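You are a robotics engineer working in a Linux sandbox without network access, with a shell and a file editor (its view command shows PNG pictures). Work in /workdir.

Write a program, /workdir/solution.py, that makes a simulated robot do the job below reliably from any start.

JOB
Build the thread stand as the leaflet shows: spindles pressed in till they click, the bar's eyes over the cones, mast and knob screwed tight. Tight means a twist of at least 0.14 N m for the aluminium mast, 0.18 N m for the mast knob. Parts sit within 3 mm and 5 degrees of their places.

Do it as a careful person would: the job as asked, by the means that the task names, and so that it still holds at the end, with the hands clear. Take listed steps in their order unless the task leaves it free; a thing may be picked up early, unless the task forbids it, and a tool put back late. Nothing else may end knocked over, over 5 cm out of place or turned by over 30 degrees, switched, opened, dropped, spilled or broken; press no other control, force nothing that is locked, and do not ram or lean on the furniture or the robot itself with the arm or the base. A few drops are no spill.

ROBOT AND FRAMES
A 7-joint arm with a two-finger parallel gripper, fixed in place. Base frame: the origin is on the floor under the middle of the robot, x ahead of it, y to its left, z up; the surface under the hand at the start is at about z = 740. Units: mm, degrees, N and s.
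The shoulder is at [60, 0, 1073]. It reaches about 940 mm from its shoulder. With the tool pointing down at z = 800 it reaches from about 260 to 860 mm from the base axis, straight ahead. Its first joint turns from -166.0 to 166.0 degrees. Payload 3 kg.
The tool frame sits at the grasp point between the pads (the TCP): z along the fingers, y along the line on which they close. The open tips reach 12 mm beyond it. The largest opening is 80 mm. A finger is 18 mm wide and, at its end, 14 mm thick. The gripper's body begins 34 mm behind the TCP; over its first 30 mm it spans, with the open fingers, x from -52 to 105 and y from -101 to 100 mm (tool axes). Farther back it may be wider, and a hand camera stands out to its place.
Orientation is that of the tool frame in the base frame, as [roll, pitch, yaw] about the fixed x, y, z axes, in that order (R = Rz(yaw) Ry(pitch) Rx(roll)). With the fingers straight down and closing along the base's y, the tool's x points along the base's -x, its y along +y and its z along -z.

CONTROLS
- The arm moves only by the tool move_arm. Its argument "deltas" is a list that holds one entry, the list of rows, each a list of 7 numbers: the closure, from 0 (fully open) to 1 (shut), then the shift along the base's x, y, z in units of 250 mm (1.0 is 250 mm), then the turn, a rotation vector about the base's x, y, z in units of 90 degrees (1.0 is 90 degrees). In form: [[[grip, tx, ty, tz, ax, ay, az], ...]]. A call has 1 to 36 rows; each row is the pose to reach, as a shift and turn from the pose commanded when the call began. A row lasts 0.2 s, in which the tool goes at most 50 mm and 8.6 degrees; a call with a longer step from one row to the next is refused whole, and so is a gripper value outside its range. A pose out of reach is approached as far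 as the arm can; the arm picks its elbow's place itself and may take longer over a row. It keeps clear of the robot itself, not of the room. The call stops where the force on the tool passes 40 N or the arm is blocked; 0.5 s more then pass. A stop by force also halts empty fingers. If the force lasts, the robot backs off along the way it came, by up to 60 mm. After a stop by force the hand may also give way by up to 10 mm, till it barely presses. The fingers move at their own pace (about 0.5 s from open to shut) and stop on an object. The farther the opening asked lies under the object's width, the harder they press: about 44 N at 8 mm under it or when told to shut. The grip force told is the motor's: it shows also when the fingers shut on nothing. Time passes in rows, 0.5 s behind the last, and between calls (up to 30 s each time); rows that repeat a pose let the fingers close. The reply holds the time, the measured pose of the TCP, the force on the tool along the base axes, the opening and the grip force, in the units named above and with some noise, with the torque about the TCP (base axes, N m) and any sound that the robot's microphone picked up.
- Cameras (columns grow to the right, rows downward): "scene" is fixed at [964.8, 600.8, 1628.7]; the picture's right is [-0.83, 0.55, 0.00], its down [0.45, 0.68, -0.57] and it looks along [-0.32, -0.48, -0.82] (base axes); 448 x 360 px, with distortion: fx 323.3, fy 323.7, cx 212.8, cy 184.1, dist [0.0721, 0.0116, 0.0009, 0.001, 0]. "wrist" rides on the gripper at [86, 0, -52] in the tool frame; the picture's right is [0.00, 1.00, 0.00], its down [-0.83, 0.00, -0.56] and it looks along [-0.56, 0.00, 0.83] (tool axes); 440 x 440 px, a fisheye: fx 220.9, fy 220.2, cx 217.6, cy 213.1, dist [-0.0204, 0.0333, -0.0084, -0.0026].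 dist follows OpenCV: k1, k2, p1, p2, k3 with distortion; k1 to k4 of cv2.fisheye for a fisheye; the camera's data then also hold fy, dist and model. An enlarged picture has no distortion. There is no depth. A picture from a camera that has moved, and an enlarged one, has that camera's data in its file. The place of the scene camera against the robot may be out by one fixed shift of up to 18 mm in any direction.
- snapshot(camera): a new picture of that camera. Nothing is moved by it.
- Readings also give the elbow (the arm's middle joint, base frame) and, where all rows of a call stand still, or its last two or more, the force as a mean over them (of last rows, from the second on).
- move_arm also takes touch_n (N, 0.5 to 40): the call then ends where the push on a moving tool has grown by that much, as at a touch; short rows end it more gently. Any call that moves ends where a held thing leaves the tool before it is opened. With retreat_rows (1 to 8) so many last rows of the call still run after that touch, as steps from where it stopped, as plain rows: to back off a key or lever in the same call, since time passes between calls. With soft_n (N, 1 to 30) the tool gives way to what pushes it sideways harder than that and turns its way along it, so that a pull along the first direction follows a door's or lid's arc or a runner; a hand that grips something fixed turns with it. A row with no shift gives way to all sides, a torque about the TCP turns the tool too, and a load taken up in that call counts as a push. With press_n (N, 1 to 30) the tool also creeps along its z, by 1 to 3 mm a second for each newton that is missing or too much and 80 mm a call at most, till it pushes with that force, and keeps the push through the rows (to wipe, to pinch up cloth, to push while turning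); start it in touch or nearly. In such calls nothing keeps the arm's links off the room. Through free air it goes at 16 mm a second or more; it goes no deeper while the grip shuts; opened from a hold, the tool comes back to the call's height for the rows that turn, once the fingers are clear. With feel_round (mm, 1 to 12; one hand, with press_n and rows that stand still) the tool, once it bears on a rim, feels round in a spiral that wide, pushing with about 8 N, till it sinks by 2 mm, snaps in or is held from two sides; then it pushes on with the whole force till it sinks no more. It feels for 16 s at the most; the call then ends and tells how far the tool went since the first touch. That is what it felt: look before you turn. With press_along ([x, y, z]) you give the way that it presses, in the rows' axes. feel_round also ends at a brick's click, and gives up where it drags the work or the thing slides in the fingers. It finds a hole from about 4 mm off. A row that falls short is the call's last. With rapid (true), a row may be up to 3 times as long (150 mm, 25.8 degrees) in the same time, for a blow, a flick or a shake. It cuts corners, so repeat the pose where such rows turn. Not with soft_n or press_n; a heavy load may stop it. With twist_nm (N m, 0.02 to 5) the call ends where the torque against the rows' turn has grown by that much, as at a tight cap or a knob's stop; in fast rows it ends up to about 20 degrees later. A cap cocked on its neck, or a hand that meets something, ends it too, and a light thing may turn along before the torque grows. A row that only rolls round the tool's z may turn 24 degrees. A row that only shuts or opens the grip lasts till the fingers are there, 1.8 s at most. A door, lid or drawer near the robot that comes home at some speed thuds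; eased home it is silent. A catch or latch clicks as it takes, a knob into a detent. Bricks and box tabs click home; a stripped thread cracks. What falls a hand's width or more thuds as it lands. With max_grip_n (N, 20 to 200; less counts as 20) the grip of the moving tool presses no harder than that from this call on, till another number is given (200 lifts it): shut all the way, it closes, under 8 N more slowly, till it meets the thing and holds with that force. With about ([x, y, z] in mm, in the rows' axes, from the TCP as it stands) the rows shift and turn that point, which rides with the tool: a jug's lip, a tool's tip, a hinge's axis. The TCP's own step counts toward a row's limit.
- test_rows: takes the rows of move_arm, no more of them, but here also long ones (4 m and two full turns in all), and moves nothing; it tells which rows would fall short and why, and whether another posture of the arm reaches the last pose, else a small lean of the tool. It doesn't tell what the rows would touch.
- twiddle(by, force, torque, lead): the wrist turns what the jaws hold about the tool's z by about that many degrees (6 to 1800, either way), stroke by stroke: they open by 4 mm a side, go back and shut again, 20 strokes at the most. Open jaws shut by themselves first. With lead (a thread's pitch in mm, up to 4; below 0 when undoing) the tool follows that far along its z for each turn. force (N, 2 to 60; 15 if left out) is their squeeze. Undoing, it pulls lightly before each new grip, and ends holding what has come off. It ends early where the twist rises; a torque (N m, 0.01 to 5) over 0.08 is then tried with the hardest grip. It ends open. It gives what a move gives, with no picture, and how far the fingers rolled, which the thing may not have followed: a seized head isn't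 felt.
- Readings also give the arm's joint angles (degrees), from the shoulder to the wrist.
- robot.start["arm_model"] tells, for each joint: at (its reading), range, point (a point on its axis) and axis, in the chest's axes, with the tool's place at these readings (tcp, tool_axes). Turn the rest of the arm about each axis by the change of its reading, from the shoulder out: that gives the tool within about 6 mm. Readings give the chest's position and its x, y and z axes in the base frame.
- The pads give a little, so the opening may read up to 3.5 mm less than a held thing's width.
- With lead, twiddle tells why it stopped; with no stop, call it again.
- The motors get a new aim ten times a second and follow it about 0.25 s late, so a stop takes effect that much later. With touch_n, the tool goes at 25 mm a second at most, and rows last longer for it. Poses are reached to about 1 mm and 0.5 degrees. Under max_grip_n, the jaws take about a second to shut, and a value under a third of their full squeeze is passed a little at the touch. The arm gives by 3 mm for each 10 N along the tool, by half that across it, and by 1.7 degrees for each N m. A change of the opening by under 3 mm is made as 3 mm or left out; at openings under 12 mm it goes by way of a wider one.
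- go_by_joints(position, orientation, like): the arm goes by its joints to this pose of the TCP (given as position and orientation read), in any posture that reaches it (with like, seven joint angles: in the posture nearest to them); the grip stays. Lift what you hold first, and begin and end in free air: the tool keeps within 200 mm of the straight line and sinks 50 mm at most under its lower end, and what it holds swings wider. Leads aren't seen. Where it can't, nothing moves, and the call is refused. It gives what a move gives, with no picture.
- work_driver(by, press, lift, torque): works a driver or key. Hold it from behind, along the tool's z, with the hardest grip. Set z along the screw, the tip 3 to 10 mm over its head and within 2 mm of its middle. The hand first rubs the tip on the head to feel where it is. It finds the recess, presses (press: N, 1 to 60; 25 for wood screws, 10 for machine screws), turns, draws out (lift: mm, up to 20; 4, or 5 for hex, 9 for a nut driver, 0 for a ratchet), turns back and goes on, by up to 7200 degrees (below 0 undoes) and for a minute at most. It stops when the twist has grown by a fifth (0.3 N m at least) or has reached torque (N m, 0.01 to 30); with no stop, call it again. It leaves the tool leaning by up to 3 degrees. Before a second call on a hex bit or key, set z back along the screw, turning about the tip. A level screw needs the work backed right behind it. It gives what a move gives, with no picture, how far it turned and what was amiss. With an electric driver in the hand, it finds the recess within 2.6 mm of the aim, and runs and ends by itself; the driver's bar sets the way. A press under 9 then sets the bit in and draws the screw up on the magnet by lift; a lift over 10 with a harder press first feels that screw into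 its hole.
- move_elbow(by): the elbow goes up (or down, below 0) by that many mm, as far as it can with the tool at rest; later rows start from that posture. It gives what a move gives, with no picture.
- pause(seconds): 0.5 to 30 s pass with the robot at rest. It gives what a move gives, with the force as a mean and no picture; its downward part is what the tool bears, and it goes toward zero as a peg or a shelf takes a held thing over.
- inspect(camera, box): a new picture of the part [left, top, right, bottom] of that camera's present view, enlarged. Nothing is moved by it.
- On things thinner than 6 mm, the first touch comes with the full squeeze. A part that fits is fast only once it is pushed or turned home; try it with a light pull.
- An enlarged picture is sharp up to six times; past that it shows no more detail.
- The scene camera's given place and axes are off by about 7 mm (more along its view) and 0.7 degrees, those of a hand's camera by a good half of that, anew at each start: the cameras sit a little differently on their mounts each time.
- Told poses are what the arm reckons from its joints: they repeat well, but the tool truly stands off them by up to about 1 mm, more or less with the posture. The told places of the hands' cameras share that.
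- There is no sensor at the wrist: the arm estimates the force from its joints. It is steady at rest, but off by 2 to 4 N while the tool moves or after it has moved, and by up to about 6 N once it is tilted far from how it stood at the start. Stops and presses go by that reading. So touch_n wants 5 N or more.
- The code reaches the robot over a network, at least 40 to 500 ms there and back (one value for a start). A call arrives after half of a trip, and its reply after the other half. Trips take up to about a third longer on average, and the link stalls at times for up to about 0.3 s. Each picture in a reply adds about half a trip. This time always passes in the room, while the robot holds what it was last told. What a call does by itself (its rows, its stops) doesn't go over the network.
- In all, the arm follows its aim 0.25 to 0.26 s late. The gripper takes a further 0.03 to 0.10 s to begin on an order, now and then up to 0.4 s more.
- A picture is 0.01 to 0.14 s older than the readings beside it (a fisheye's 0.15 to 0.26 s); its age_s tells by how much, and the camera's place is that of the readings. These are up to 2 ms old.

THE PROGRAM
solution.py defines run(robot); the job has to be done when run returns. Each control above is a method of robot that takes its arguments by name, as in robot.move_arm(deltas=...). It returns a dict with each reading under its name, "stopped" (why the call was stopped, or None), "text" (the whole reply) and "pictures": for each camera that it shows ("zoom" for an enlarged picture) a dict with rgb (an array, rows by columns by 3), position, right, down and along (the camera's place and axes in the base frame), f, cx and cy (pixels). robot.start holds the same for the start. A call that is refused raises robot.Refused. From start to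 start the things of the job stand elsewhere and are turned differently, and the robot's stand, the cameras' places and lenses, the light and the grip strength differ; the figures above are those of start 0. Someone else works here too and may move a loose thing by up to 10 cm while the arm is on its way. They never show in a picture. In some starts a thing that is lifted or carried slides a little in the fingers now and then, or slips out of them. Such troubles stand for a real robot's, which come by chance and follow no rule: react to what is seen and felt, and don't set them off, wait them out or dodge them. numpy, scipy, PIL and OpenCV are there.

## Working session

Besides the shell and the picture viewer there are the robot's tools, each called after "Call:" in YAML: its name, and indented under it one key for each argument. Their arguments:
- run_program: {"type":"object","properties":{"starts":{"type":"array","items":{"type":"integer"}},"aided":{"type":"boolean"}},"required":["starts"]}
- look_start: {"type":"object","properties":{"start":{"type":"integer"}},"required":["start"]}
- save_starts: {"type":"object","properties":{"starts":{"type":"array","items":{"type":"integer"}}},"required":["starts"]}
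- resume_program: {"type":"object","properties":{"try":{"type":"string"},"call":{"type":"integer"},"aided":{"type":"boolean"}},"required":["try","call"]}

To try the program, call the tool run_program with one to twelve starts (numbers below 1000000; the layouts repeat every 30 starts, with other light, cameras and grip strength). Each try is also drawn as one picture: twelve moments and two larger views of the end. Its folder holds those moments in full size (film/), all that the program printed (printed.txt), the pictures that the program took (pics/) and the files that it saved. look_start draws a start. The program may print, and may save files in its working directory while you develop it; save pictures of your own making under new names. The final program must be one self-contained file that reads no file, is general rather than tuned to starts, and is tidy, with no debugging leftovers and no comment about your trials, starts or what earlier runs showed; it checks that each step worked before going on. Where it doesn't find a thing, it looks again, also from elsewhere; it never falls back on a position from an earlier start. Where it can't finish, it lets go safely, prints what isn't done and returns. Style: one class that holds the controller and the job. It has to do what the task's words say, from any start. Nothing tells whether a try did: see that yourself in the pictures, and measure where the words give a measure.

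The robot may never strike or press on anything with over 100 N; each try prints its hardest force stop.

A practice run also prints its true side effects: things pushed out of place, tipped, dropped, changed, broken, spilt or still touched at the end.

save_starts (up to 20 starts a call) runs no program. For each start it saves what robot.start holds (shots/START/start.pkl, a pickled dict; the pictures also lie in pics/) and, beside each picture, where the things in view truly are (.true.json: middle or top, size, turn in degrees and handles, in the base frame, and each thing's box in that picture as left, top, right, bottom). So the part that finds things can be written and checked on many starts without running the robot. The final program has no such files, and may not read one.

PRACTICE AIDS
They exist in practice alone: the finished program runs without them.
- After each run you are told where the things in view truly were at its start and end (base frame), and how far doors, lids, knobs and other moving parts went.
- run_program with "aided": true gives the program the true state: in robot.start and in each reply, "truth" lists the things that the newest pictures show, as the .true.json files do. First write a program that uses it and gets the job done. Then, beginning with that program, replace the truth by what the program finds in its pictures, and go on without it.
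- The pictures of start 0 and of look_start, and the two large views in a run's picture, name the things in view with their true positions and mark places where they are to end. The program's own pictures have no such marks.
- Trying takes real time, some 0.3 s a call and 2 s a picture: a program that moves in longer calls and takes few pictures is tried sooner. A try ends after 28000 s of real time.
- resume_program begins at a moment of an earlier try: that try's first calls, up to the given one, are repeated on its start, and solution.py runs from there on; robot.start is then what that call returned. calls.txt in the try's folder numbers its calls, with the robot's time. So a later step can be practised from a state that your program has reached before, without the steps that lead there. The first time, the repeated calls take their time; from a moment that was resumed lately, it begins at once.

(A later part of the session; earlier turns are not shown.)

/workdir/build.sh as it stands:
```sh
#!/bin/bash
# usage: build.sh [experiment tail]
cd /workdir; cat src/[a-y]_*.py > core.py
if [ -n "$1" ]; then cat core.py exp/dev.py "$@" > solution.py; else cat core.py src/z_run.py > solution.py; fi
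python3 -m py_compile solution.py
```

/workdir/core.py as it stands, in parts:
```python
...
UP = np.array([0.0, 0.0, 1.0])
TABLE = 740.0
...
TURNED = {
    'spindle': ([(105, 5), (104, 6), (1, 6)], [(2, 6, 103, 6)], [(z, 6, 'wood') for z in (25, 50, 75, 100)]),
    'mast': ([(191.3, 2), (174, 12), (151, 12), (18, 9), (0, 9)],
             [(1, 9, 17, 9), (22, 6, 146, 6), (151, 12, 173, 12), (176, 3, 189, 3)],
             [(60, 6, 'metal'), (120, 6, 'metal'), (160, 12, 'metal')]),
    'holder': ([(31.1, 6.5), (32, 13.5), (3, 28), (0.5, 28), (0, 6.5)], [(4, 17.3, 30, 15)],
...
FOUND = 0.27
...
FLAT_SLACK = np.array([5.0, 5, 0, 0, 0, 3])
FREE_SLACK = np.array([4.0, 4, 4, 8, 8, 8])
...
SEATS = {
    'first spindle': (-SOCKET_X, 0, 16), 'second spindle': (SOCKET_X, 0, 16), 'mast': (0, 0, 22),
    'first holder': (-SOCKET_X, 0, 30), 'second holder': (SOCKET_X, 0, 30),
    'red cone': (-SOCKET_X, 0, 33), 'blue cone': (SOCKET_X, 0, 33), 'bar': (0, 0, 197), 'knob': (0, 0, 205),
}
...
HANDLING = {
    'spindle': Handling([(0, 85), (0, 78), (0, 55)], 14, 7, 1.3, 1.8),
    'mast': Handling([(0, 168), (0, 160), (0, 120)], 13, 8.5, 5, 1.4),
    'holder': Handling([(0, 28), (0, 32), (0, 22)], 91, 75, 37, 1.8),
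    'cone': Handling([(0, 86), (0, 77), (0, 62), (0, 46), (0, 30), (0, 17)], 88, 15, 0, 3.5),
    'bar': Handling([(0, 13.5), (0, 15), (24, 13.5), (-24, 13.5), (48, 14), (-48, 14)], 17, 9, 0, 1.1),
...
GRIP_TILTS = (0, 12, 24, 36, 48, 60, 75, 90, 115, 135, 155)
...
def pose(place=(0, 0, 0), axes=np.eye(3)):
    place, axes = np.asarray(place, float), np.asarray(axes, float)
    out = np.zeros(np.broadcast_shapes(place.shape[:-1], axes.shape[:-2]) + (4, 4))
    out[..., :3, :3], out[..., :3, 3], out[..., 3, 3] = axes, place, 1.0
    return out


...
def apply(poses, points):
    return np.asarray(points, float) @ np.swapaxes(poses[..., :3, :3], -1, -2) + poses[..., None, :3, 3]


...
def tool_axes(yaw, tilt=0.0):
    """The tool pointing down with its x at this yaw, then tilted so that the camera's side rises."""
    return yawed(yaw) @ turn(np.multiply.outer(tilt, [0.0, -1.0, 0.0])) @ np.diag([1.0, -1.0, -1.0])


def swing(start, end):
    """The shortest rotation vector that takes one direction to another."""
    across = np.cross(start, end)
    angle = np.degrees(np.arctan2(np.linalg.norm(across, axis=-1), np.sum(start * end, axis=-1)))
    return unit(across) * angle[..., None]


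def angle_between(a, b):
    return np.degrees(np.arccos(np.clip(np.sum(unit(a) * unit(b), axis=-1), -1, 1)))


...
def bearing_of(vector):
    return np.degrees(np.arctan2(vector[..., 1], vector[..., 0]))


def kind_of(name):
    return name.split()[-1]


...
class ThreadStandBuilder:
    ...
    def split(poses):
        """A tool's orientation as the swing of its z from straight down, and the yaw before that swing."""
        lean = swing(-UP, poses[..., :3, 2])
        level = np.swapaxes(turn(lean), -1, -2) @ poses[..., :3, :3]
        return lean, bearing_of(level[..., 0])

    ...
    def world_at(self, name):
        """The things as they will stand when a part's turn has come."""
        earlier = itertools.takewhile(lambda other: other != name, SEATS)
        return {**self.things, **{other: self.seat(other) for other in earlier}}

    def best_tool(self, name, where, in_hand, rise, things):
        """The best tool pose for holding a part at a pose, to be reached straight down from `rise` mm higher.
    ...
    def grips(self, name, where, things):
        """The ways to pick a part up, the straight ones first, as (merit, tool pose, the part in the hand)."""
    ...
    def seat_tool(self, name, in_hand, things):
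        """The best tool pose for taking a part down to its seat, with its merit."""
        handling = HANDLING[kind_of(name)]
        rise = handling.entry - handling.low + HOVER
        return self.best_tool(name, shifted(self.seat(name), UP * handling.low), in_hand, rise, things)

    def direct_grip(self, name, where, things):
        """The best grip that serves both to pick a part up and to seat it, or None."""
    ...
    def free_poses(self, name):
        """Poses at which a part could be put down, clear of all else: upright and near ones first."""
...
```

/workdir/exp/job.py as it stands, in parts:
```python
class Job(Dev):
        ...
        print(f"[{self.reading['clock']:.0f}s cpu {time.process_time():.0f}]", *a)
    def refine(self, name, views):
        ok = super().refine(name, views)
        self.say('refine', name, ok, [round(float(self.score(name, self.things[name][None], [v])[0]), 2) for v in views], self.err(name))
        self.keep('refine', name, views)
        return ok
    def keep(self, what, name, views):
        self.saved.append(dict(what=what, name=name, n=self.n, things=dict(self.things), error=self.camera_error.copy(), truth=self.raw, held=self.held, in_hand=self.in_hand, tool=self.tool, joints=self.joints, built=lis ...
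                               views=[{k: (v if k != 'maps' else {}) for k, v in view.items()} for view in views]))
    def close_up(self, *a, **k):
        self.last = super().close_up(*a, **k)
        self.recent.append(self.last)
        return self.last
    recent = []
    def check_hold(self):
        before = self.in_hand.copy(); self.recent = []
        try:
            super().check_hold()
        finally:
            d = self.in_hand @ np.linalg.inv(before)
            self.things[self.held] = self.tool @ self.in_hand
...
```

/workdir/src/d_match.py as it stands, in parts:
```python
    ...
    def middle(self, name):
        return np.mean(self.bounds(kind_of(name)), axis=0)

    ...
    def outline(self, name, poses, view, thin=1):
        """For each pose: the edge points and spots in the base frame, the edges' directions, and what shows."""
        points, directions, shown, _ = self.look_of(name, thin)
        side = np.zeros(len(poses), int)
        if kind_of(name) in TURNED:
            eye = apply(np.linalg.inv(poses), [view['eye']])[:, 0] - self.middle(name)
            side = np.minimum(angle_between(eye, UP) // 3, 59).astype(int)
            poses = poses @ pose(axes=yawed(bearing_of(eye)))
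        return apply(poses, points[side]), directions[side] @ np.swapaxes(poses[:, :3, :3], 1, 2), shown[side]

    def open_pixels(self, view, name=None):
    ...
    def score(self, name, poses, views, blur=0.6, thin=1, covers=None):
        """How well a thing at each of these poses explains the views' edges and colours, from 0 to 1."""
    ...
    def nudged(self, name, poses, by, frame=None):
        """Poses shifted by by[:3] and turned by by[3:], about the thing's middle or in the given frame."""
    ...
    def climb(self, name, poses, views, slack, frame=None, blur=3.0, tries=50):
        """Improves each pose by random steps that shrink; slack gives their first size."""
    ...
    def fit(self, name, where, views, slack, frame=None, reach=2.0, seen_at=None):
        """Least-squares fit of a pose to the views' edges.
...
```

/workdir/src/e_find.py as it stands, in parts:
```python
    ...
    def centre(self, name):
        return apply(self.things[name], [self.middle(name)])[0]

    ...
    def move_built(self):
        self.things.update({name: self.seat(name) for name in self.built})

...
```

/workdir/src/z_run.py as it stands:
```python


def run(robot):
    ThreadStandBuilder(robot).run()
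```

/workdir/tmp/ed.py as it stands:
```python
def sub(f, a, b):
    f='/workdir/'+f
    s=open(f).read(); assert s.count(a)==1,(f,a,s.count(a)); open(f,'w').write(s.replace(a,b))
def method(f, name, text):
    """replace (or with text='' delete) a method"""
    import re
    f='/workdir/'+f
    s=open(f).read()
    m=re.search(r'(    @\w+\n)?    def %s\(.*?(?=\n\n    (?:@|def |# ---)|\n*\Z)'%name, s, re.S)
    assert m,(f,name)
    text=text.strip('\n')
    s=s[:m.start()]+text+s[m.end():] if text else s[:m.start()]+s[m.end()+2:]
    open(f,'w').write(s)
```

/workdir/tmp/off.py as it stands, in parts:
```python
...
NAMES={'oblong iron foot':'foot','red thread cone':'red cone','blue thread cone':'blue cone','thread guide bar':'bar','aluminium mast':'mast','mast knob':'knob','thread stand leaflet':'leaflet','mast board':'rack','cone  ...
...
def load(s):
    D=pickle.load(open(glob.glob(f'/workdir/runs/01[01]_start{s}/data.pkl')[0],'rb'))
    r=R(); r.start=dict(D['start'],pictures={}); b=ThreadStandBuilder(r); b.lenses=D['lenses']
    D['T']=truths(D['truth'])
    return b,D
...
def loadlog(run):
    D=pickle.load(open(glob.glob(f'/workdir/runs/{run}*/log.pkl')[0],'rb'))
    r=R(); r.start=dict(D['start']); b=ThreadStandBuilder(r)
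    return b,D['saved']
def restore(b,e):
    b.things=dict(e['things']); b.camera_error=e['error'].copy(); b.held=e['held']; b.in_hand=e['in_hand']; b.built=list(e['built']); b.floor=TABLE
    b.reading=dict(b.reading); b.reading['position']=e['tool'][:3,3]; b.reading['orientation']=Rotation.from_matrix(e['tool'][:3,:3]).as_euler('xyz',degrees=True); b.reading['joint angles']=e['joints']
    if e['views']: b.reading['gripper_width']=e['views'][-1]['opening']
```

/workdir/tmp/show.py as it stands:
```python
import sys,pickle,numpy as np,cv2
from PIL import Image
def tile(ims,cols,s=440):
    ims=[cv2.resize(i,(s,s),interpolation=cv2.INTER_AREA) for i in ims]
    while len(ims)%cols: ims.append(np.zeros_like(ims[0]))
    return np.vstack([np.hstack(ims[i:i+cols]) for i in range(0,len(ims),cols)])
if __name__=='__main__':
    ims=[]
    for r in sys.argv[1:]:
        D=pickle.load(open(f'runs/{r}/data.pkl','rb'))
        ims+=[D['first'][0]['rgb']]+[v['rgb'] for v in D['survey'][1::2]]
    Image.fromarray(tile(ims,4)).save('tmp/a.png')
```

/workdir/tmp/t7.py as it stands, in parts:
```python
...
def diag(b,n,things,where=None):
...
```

```bash
cd /workdir; python3 - <<'E'
import sys; sys.path.insert(0,'tmp')
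from ed import *
method('src/e_find.py','refine','''
    def refine(self, name, views):
        """Fits a thing's pose to close views. Tells whether each of them shows it there."""
        last, slack = self.things[name], FREE_SLACK if name in SEATS else FLAT_SLACK
        starts = np.array([last, last @ pose(2 * self.middle(name), np.diag([1.0, -1, -1]))][:1 + (name == 'knob')])
        fits = [self.fit(name, self.climb(name, np.repeat(starts, 3, axis=0), views, slack, blur=2.5)[0], views, slack)]
        for where in (fits[0], last):
            if angle_between(where[:3, 2], UP) < 12:
                where = self.nudged(name, where, np.r_[0, 0, 0, swing(where[:3, 2], UP)])
                fits.append(self.fit(name, where, views, slack * (1, 1, 1, 0, 0, 1)))
        scores = np.array([[self.score(name, where[None], [view])[0] for view in views] for where in fits])
        best = np.argmax(scores.mean(axis=1) + 0.05 * (np.arange(len(fits)) > 0))
        self.fit_scores = scores
        if scores[best].min() < FOUND:
            return False
        self.things[name] = fits[best]
        self.move_built()
        return True
''')
sub('src/d_match.py',"""        return apply(poses, points[side]), directions[side] @ np.swapaxes(poses[:, :3, :3], 1, 2), shown[side]
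""","""        return apply(poses, points[side]), directions[side] @ np.swapaxes(poses[:, :3, :3], 1, 2), shown[side] & facing
""")
sub('src/d_match.py',"""        side = np.zeros(len(poses), int)
        if kind_of(name) in TURNED:
            eye = apply(np.linalg.inv(poses), [view['eye']])[:, 0] - self.middle(name)
            side = np.minimum(angle_between(eye, UP) // 3, 59).astype(int)
""","""        eye = apply(np.linalg.inv(poses), [view['eye']])[:, 0] - self.middle(name)
        side, facing = np.zeros(len(poses), int), (angle_between(eye, UP) < 81)[:, None] | (name != 'bar')
        if kind_of(name) in TURNED:
            side = np.minimum(angle_between(eye, UP) // 3, 59).astype(int)
""")
E
./build.sh exp/job.py; cd tmp; cat > r1.py <<'E'
from off import *
def truth_of(e,c):
    k=kind_of(e['name']); cs=[t for t in e['truth'] if kind_of(NAMES.get(t['name'],'?'))==k]
    return np.array(min(cs,key=lambda t:np.linalg.norm(c-t['centre']))['centre']) if cs else c+99
for run in sys.argv[1:]:
    b,S=loadlog(run); errs=[]; t0=time.time()
    for i,e in enumerate(S[:75]):
        if e['what']!='refine' or len(e['views'])<2: continue
        n=e['name']; restore(b,e); old=b.centre(n); oldt=angle_between(b.things[n][:3,2],UP)
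        if n not in S[i-1]['things']: continue
        b.things[n]=S[i-1]['things'][n]
        ok=b.refine(n,e['views']); c=b.centre(n); t=truth_of(e,c); tilt=angle_between(b.things[n][:3,2],UP)
        errs.append((np.linalg.norm(c-t),np.linalg.norm(old-t)))
        if not ok or errs[-1][0]>1.5 or tilt>0.1 or oldt>0.1 or b.fit_scores.min(1).max()<0.36: print(run,i,n,len(e['views']),ok,'err',(c-t).round(1),'tilt %.1f'%tilt,'| old',(old-t).round(1),'%.1f'%oldt,b.fit_scores.round(2).tolist(),flush=True)
        for v in e['views']: v['maps'].clear()
    print(run,'median new/old',np.median(errs,0),'time each %.1f'%((time.time()-t0)/len(errs)))
E
(python3 r1.py 015_start2 015_start5 014_start7 > o1 & python3 r1.py 015_start0 015_start1 014_start8 > o2; wait); cat o1 o2 | cut -c1-220
```

```text
015_start2 4 first spindle 3 True err [-0.3  0.1  0.8] tilt 0.0 | old [-0.5  3.2  0.9] 3.6 [[0.68, 0.57, 0.51], [0.68, 0.57, 0.51], [0.68, 0.57, 0.51]]
015_start2 10 first spindle 2 True err [ 73.5  26.5 -52.4] tilt 94.0 | old [ 73.7  26.7 -51.2] 95.7 [[0.4, 0.45]]
015_start2 18 first spindle 2 True err [  5.7 -50.1 -53.9] tilt 90.0 | old [  5.2 -50.5 -54.8] 91.1 [[0.66, 0.39]]
015_start2 24 first spindle 2 True err [  6.6 -50.2 -55.3] tilt 94.7 | old [  6.5 -49.8 -56.1] 92.9 [[0.39, 0.41]]
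015_start2 32 first spindle 2 True err [  5.3 -50.  -54.2] tilt 89.8 | old [  5.3 -50.  -54.2] 89.8 [[0.65, 0.44]]
015_start2 35 bar 3 False err [-14.9  85.7  -0.2] tilt 0.0 | old [-14.9  85.7  -0.2] 0.0 [[0.73, 0.75, 0.0], [0.72, 0.75, 0.0], [0.72, 0.75, 0.0]]
015_start2 37 first spindle 2 True err [  5.9 -50.5 -51.7] tilt 90.2 | old [  6.  -50.6 -51.7] 90.1 [[0.42, 0.36]]
015_start2 45 first spindle 2 True err [  6.2 -50.9 -51. ] tilt 90.2 | old [  5.9 -50.6 -51. ] 90.3 [[0.4, 0.39]]
015_start2 51 first spindle 2 True err [  6.5 -51.6 -51.1] tilt 90.3 | old [  6.5 -51.6 -51.1] 90.3 [[0.38, 0.4]]
015_start2 57 first spindle 2 True err [  5.3 -49.8 -51.7] tilt 95.8 | old [  6.6 -51.8 -50.5] 90.3 [[0.37, 0.28]]
015_start2 63 first spindle 2 False err [  4.8 -48.4 -52.8] tilt 84.6 | old [  6.4 -51.4 -50.8] 90.2 [[0.17, 0.44]]
015_start2 65 first spindle 2 True err [  6.6 -52.  -50.3] tilt 90.4 | old [  6.6 -52.  -50.3] 90.4 [[0.42, 0.36]]
015_start2 71 first spindle 2 True err [  6.9 -51.7 -51.2] tilt 90.2 | old [  6.9 -51.7 -51.2] 90.2 [[0.37, 0.39]]
015_start2 median new/old [0.85 0.88] time each 0.6
015_start5 28 second holder 3 False err [-0.4  0.7  0.3] tilt 0.0 | old [-0.4  0.7  0.3] 0.0 [[0.76, 0.77, 0.24], [0.76, 0.77, 0.24], [0.76, 0.77, 0.24]]
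015_start5 median new/old [0.74 0.74] time each 0.7
014_start7 4 first spindle 3 True err [ 0.2 -0.1  0.4] tilt 0.0 | old [0.2 0.1 0.5] 0.0 [[0.64, 0.64, 0.32], [0.64, 0.63, 0.33], [0.64, 0.63, 0.33]]
014_start7 24 mast 2 True err [-0.2  0.1  0.3] tilt 0.0 | old [-0.4 -0.   0.1] 0.0 [[0.4, 0.35], [0.36, 0.35], [0.36, 0.35]]
014_start7 63 knob 2 True err [ 0.1 -0.7 -0.4] tilt 23.5 | old [ 0.1 -0.5 -0.7] 24.2 [[0.66, 0.79]]
014_start7 64 knob 3 True err [ 0.  -0.5 -0.3] tilt 23.2 | old [ 0.1 -0.2 -0.5] 23.8 [[0.68, 0.77, 0.76]]
014_start7 median new/old [0.67 0.56] time each 0.7
015_start0 median new/old [0.65 0.67] time each 0.7
015_start1 13 mast 2 True err [0.4 0.2 0. ] tilt 0.0 | old [ 0.4  0.4 -0.1] 0.0 [[0.36, 0.5], [0.36, 0.5], [0.35, 0.5]]
015_start1 14 mast 3 True err [0.3 0.2 0. ] tilt 0.0 | old [ 0.4  0.5 -0.1] 0.0 [[0.36, 0.5, 0.46], [0.35, 0.5, 0.44], [0.35, 0.5, 0.44]]
015_start1 29 second holder 2 True err [ 0.6  0.8 -0.1] tilt 13.6 | old [ 0.6  0.8 -0.1] 13.6 [[0.69, 0.7]]
015_start1 30 second holder 3 True err [0.5 0.7 0.2] tilt 13.6 | old [0.5 0.7 0.2] 13.6 [[0.66, 0.71, 0.66]]
015_start1 36 red cone 2 True err [-0.2  0.5 -0.1] tilt 94.8 | old [-0.2  0.5 -0.1] 94.8 [[0.59, 0.71]]
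015_start1 37 red cone 3 True err [-0.4  0.4 -0.5] tilt 94.8 | old [-0.4  0.4 -0.5] 94.8 [[0.56, 0.72, 0.44]]
015_start1 median new/old [0.52 0.59] time each 0.7
014_start8 15 mast 2 True err [-0.5 -0.2  0.2] tilt 0.0 | old [-0.4 -0.3  0.2] 0.0 [[0.36, 0.4], [0.35, 0.4], [0.35, 0.4]]
014_start8 16 mast 3 True err [-0.4 -0.3  0.3] tilt 0.0 | old [-0.6 -0.6  0.2] 0.0 [[0.35, 0.42, 0.38], [0.35, 0.4, 0.36], [0.35, 0.4, 0.36]]
014_start8 22 first holder 2 True err [ 0.2  0.3 -0.1] tilt 11.9 | old [ 0.2  0.3 -0.1] 11.9 [[0.66, 0.69], [0.36, 0.34], [0.38, 0.31]]
014_start8 23 first holder 3 True err [0.2 0.3 0. ] tilt 11.9 | old [0.2 0.3 0. ] 11.9 [[0.66, 0.69, 0.62], [0.37, 0.3, 0.27], [0.38, 0.3, 0.27]]
014_start8 median new/old [0.6  0.68] time each 0.7
```

```bash
cd /workdir
cat tmp/t6.py; ls shots | tr '\n' ' '; python3 - <<'E'
import json,glob
for s in range(20):
    T=json.load(open(glob.glob(f'/workdir/shots/{s}/pics/*scene.true.json')[0]))
    T=T if isinstance(T,list) else T.get('things',T)
    print(s,'; '.join(f"{t['name'].split()[-1] if 'cone' not in t['name'][-4:] else t['name'][0]+'cone'} r{(t['centre'][0]**2+t['centre'][1]**2)**.5:.0f}"+(f" z{t['centre'][2]:.0f}" if t['name'].split()[-1] in('cone','holder','knob') else '') for t in T if t['name'].split()[-1] in('foot','cone','holder','knob','bar','mast','leaflet')))
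E
```

```text
from off import *
import os
cal=pickle.load(open('cal.pkl','rb'))
for s in [int(a) for a in sys.argv[1:]] or STARTS:
    b,D=load(s); V=D['survey'][1::2]; T=D['T']; b.camera_error=cal[s][0]; b.floor=TABLE; b.overviews=V
    if os.path.exists(f'w{s}.pkl'): b.things=pickle.load(open(f'w{s}.pkl','rb'))
    else:
        b.find('leaflet',V+[D['first'][0]]); b.find('foot',V); b.find_boards(V)
        for n in SEATS:
            if kind_of(n) not in('spindle','mast'): b.find(n,V)
        print(s,{n:(round(float(np.linalg.norm(b.centre(n)-min((t['centre'] for k,t in T.items() if kind_of(k)==kind_of(n)),key=lambda c:np.linalg.norm(b.centre(n)-c),default=0)))),round(float(angle_between(b.things[n][:3,2],UP)))) for n in b.things})
        for n in SEATS:
            if n=='knob' and b.things[n][2,2]<0: b.things[n]=b.things[n]@pose([0,0,16],np.diag([1.,-1,-1]))
            w=b.things[n]
            if angle_between(w[:3,2],UP)<(25 if n=='knob' and T[n]['tilt']==0 else 6):
                w=b.nudged(n,w,np.r_[0,0,0,swing(w[:3,2],UP)]); w[2,3]=T[n]['foot_top_z'][0] if n=='knob' else min((740,748,756),key=lambda z:abs(z-w[2,3])); b.things[n]=w
        pickle.dump(b.things,open(f'w{s}.pkl','wb'))
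    line=f'{s:2d}'; t0=time.time()
    for n in SEATS:
        g=b.direct_grip(n,b.things[n],b.world_at(n))
        if g:
            G=np.linalg.inv(g[2]); line+=f" |{n[:3]}{kind_of(n)[0]} {g[0]:.0f} x{G[0,3]:.0f}h{G[2,3]:.0f} t{angle_between(G[:3,2],-UP):.0f}"
        else:
            grips=sorted(b.grips(n,b.things[n],b.things),key=lambda g:-g[0]); p=b.parking(n,[g[2] for g in grips[:8]])
            line+=f" |{n} NONE grips{len(grips)} park{p and (p[0],(p[1]@grips[p[0]][2])[:3,2:].T.round(1).tolist())}"
    print(line,round(time.time()-t0),flush=True)
0 1 10 11 12 13 14 15 16 17 18 19 2 3 4 5 6 7 8 9 0 foot r800; holder r610 z756; rcone r582 z792; holder r763 z764; bcone r788 z800; bar r858; mast r821; knob r727 z748; leaflet r433
1 foot r795; holder r804 z762; rcone r640 z762; holder r768 z764; bcone r632 z792; bar r775; mast r723; knob r600 z748; leaflet r420
2 foot r735; holder r884 z764; rcone r805 z800; holder r844 z764; bcone r762 z800; bar r822; mast r760; knob r698 z748; leaflet r489
3 foot r776; holder r747 z756; rcone r813 z792; holder r755 z762; bcone r894 z800; bar r832; mast r756; knob r776 z748; leaflet r536
4 foot r834; holder r854 z764; rcone r747 z792; holder r852 z764; bcone r677 z763; bar r774; mast r744; knob r731 z756; leaflet r479
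5 foot r745; holder r898 z764; rcone r668 z792; holder r707 z756; bcone r831 z800; bar r841; mast r778; knob r655 z748; leaflet r480
6 foot r760; holder r748 z762; rcone r674 z792; holder r767 z764; bcone r651 z762; bar r869; mast r822; knob r702 z748; leaflet r518
7 foot r689; holder r819 z764; rcone r649 z792; holder r725 z756; bcone r724 z800; bar r774; mast r673; knob r644 z753; leaflet r435
8 foot r699; holder r775 z761; rcone r682 z800; holder r723 z764; bcone r719 z800; bar r687; mast r648; knob r733 z756; leaflet r413
9 foot r647; holder r744 z764; rcone r552 z762; holder r745 z764; bcone r610 z800; bar r781; mast r740; knob r604 z748; leaflet r408
10 foot r709; holder r611 z756; rcone r772 z800; holder r760 z760; bcone r539 z762; bar r750; mast r683; knob r572 z748; leaflet r379
11 foot r665; holder r694 z756; rcone r629 z792; holder r756 z764; bcone r852 z800; bar r777; mast r712; knob r600 z748; leaflet r445
12 foot r665; holder r655 z764; rcone r809 z800; holder r798 z764; bcone r657 z792; bar r771; mast r747; knob r657 z754; leaflet r461
13 foot r724; holder r684 z756; rcone r775 z792; holder r879 z764; bcone r888 z800; bar r815; mast r762; knob r771 z756; leaflet r501
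14 foot r791; holder r687 z756; rcone r632 z792; holder r775 z764; bcone r742 z800; bar r783; mast r723; knob r690 z748; leaflet r432
15 foot r725; holder r721 z764; rcone r773 z773; holder r591 z756; bcone r635 z792; bar r806; mast r792; knob r696 z748; leaflet r421
16 foot r784; holder r830 z764; rcone r784 z800; holder r818 z762; bcone r704 z800; bar r851; mast r796; knob r706 z748; leaflet r489
17 foot r652; holder r721 z764; rcone r833 z792; holder r595 z756; bcone r603 z792; bar r857; mast r844; knob r683 z748
18 foot r673; holder r633 z756; rcone r704 z792; holder r727 z764; bcone r786 z800; bar r751; mast r694; knob r606 z752; leaflet r441
19 foot r690; holder r840 z764; rcone r646 z762; holder r765 z763; bcone r637 z763; bar r744; mast r701; knob r694 z756; leaflet r430
```

```bash
cd /workdir/tmp; (timeout 500 python3 t6.py 3 4 9 10 > o1 & timeout 500 python3 t6.py 12 19 15 18 6 > o2; wait); cat o1 o2 | sed 's/first spindle/sp1/'
```

```text
 3 |firs 74 x0h85 t0 |secs 73 x0h85 t0 |masm 75 x0h168 t0 |firh 77 x0h28 t0 |sech 77 x0h28 t0 |redc 76 x0h86 t0 |blue cone NONE grips20 park(0, [[-0.0, -0.0, 1.0], [798.7, 307.4, 748.0]]) |barb 58 x48h14 t0 |knok 73 x0h15 t0 60
 4 |firs 64 x0h85 t12 |secs 74 x0h85 t0 |masm 73 x0h168 t0 |firh 69 x0h28 t12 |sech 69 x0h28 t12 |redc 68 x0h86 t12 |bluc 50 x0h77 t90 |barb 70 x0h14 t0 |knok 68 x0h18 t0 24
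 9 |firs 74 x0h85 t0 |secs 74 x0h85 t0 |masm 75 x0h168 t0 |firh 78 x0h28 t0 |sech 78 x0h28 t0 |redc 44 x0h30 t75 |bluc 76 x0h86 t0 |barb 74 x0h14 t0 |knok 73 x0h15 t0 8
10 |firs 74 x0h85 t0 |secs 74 x0h85 t0 |masm 75 x0h168 t0 |firh 77 x0h28 t0 |sech 78 x0h28 t0 |redc 76 x0h86 t0 |blue cone NONE grips13 park(0, [[0.7, 0.7, -0.1], [388.0, -462.0, 767.1]]) |barb 74 x0h14 t0 |knok 73 x0h15 t0 38
12 |firs 74 x0h85 t0 |secs 74 x0h85 t0 |masm 75 x0h168 t0 |firh 78 x0h28 t0 |sech 77 x0h28 t0 |redc 77 x0h86 t0 |bluc 76 x0h86 t0 |barb 73 x0h14 t0 |knob NONE grips0 parkNone 9
19 |firs 74 x0h85 t0 |secs 74 x0h85 t0 |masm 75 x0h168 t0 |firh 77 x0h28 t0 |sech 77 x0h28 t0 |redc 50 x0h86 t36 |blue cone NONE grips13 park(1, [[0.0, 0.0, 1.0], [100.0, 500.0, 740.0]]) |barb 67 x0h14 t0 |knok 73 x0h15 t0 18
15 |firs 74 x0h85 t0 |secs 73 x0h85 t0 |masm 75 x0h168 t0 |firh 78 x0h28 t0 |sech 77 x0h28 t0 |redc 57 x0h86 t60 |bluc 76 x0h86 t0 |barb 73 x0h14 t0 |knok 73 x0h15 t0 6
18 |firs 74 x0h85 t0 |secs 74 x0h85 t0 |masm 75 x0h168 t0 |firh 77 x0h28 t0 |sech 78 x0h28 t0 |redc 76 x0h86 t0 |bluc 76 x0h86 t0 |barb 74 x0h14 t0 |knok 71 x0h18 t0 5
 6 |firs 74 x0h85 t0 |secs 73 x0h85 t0 |masm 66 x0h168 t12 |firh 76 x0h28 t0 |sech 78 x0h28 t0 |redc 76 x0h86 t0 |blue cone NONE grips2 parkNone |bar NONE grips0 parkNone |knok 72 x0h15 t0 182
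```

```bash
cd /workdir; python3 - <<'E'
from PIL import Image
import glob
ims=[Image.open(glob.glob(f'shots/{s}/pics/*scene.png')[0]).convert('RGB') for s in (3,4,6,9,10,19)]
W=Image.new('RGB',(3*660,2*560))
for i,im in enumerate(ims): W.paste(im.crop((60,50,390,330)).resize((660,560),Image.LANCZOS),(i%3*660,i//3*560))
W.save('tmp/a.png')
E
```

```text
(no output)
```

View /workdir/tmp/a.png

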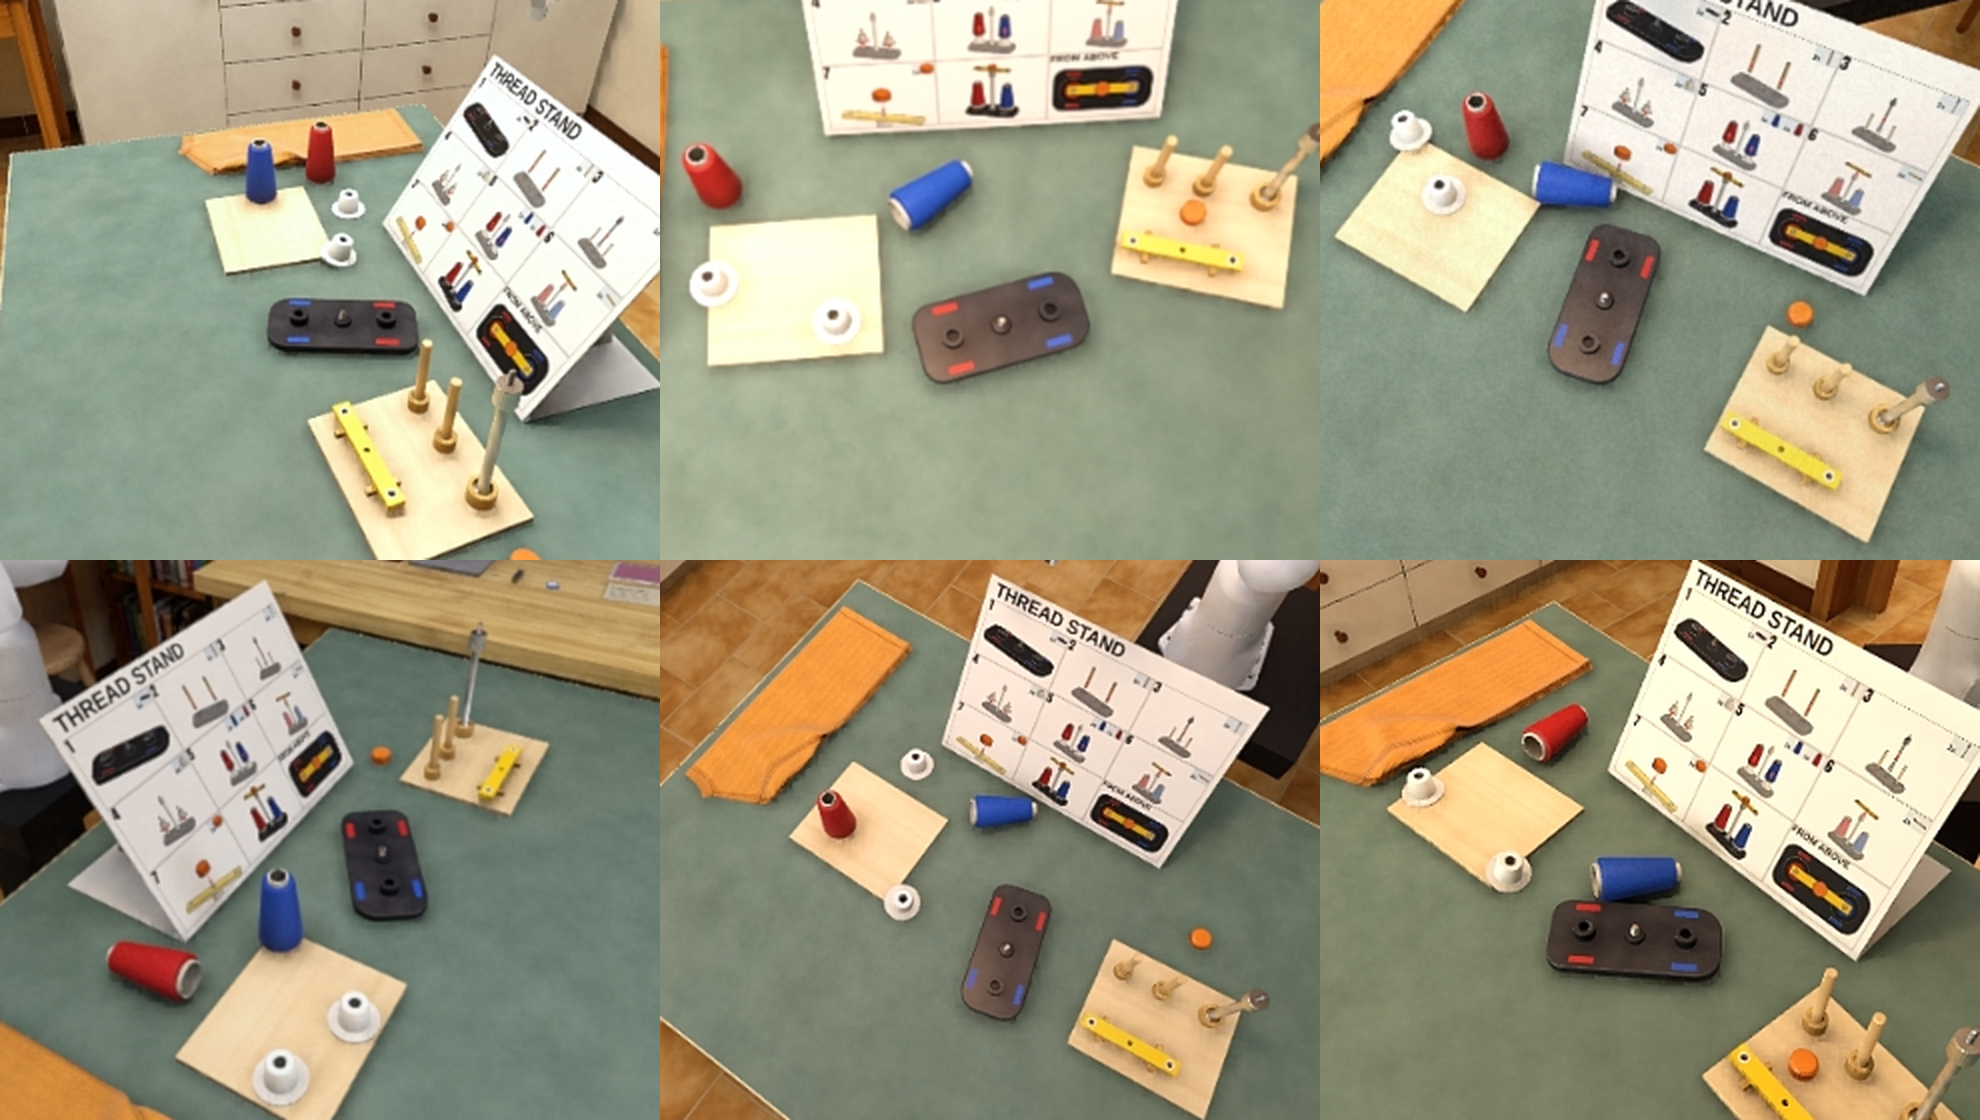

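```bash
cd /workdir/tmp; cat > t8.py <<'E'
from off import *
import cProfile,pstats
cal=pickle.load(open('cal.pkl','rb'))
def world(s):
    b,D=load(s); b.camera_error=cal[s][0]; b.floor=TABLE; b.overviews=D['survey'][1::2]; b.things=pickle.load(open(f'w{s}.pkl','rb')); return b
def desc(g):
    G=np.linalg.inv(g[2]); return f"{g[0]:.0f} x{G[0,3]:.0f}h{G[2,3]:.0f} t{angle_between(G[:3,2],-UP):.0f} lean{angle_between(g[1][:3,2],-UP):.0f} camz{g[1][2,0]:.2f}"
if __name__=='__main__':
    b=world(6); print(b.joint_range, len(b.hand_skin), len(b.finger_skin))
    n='blue cone'; print(b.things[n].round(2), apply(np.linalg.inv(b.things['leaflet']),apply(b.things[n],[[0,0,0],[0,0,105]])))
    t=time.time(); G=list(b.grips(n,b.things[n],b.things)); print([desc(g) for g in G],time.time()-t)
    P=list(b.free_poses(n)); print(len(P),[p[:3,3].round().tolist() for p in P[:8]])
    for p in P[8:18]: print(p[:3,2].round(2),[bool(b.best_tool(n,p,g[2],50,b.things)) for g in G])
    pr=cProfile.Profile(); pr.enable(); t=time.time(); g=b.direct_grip(n,P[8],b.world_at(n)); print(g and desc(g),time.time()-t); pr.disable(); pstats.Stats(pr).sort_stats('cumtime').print_stats(8)
    print('seat grips',[(tilt,side,z) for tilt in GRIP_TILTS for side in (1,-1) for x,z in HANDLING['cone'].points if b.seat_tool(n,np.linalg.inv(pose((x,0,z),tool_axes(0.,side*tilt*1.))),b.world_at(n))])
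    w=b.things['bar']; print('bar',w[:3,3],bearing_of(w[:3,3]-(60,0,0)),bearing_of(w[:3,0]))
E
python3 t8.py 2>&1 | grep -v "^$" | cut -c1-900
```

```text
[[-164.  164.]
 [ -99.   99.]
 [-164.  164.]
 [   6.  174.]
 [-164.  164.]
 [ -33.  179.]
 [-209.  119.]] 2830 190
[[  0.12  -0.38  -0.92 555.93]
 [ -0.03  -0.92   0.38 388.46]
 [ -0.99  -0.02  -0.12 768.06]
 [  0.     0.     0.     1.  ]] [[-223.98  -48.18   28.06]
 [-125.38  -14.39   15.36]]
['-5 x0h17 t115 lean20 camz0.30', '-6 x-0h17 t115 lean20 camz-0.30'] 4.738499641418457
48 [[500.0, 150.0, 740.0], [575.0, 150.0, 740.0], [525.0, 75.0, 740.0], [600.0, 475.0, 740.0], [525.0, 225.0, 740.0], [75.0, 700.0, 740.0], [25.0, 650.0, 740.0], [-25.0, 600.0, 740.0]]
[-0.95 -0.29 -0.09] [True, True]
[-0.88  0.47 -0.09] [True, True]
[-0.47 -0.88 -0.09] [False, False]
[-0.29  0.95 -0.09] [True, True]
[ 0.29 -0.95 -0.09] [False, False]
[-0.96 -0.25 -0.09] [True, True]
[-0.86  0.5  -0.09] [True, True]
[-0.5  -0.86 -0.09] [True, True]
[-0.25  0.96 -0.09] [True, True]
[ 0.25 -0.96 -0.09] [False, False]
None 5.23479700088501
         960972 function calls in 5.235 seconds
   Ordered by: cumulative time
   List reduced from 174 to 8 due to restriction <8>
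   ncalls  tottime  percall  cumtime  percall filename:lineno(function)
        1    0.000    0.000    5.235    5.235 /workdir/core.py:1106(direct_grip)
      110    0.007    0.000    5.217    0.047 /workdir/core.py:1067(best_tool)
       15    0.001    0.000    4.585    0.306 /workdir/core.py:1090(grips)
      170    1.427    0.008    4.113    0.024 /workdir/core.py:376(clearance)
    19016    2.175    0.000    2.175    0.000 {method 'reduce' of 'numpy.ufunc' objects}
     2210    0.001    0.000    2.139    0.001 {method 'all' of 'numpy.ndarray' objects}
      125    0.002    0.000    0.955    0.008 /workdir/core.py:359(postures)
seat grips [(0, 1, 86), (0, 1, 77), (0, -1, 86), (0, -1, 77)]
bar [364.18 789.22 756.  ] 68.92268696500045 135.02914132544498
```

```bash
cd /workdir && wc -l src/*.py && cat build.sh
```

```text
  267 src/a_head.py
  280 src/b_motion.py
   88 src/c_camera.py
  282 src/d_match.py
  138 src/e_find.py
   97 src/f_plan.py
  212 src/g_handle.py
   95 src/h_job.py
    4 src/z_run.py
 1463 total
#!/bin/bash
# usage: build.sh [experiment tail]
cd /workdir; cat src/[a-y]_*.py > core.py
if [ -n "$1" ]; then cat core.py exp/dev.py "$@" > solution.py; else cat core.py src/z_run.py > solution.py; fi
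python3 -m py_compile solution.py
```

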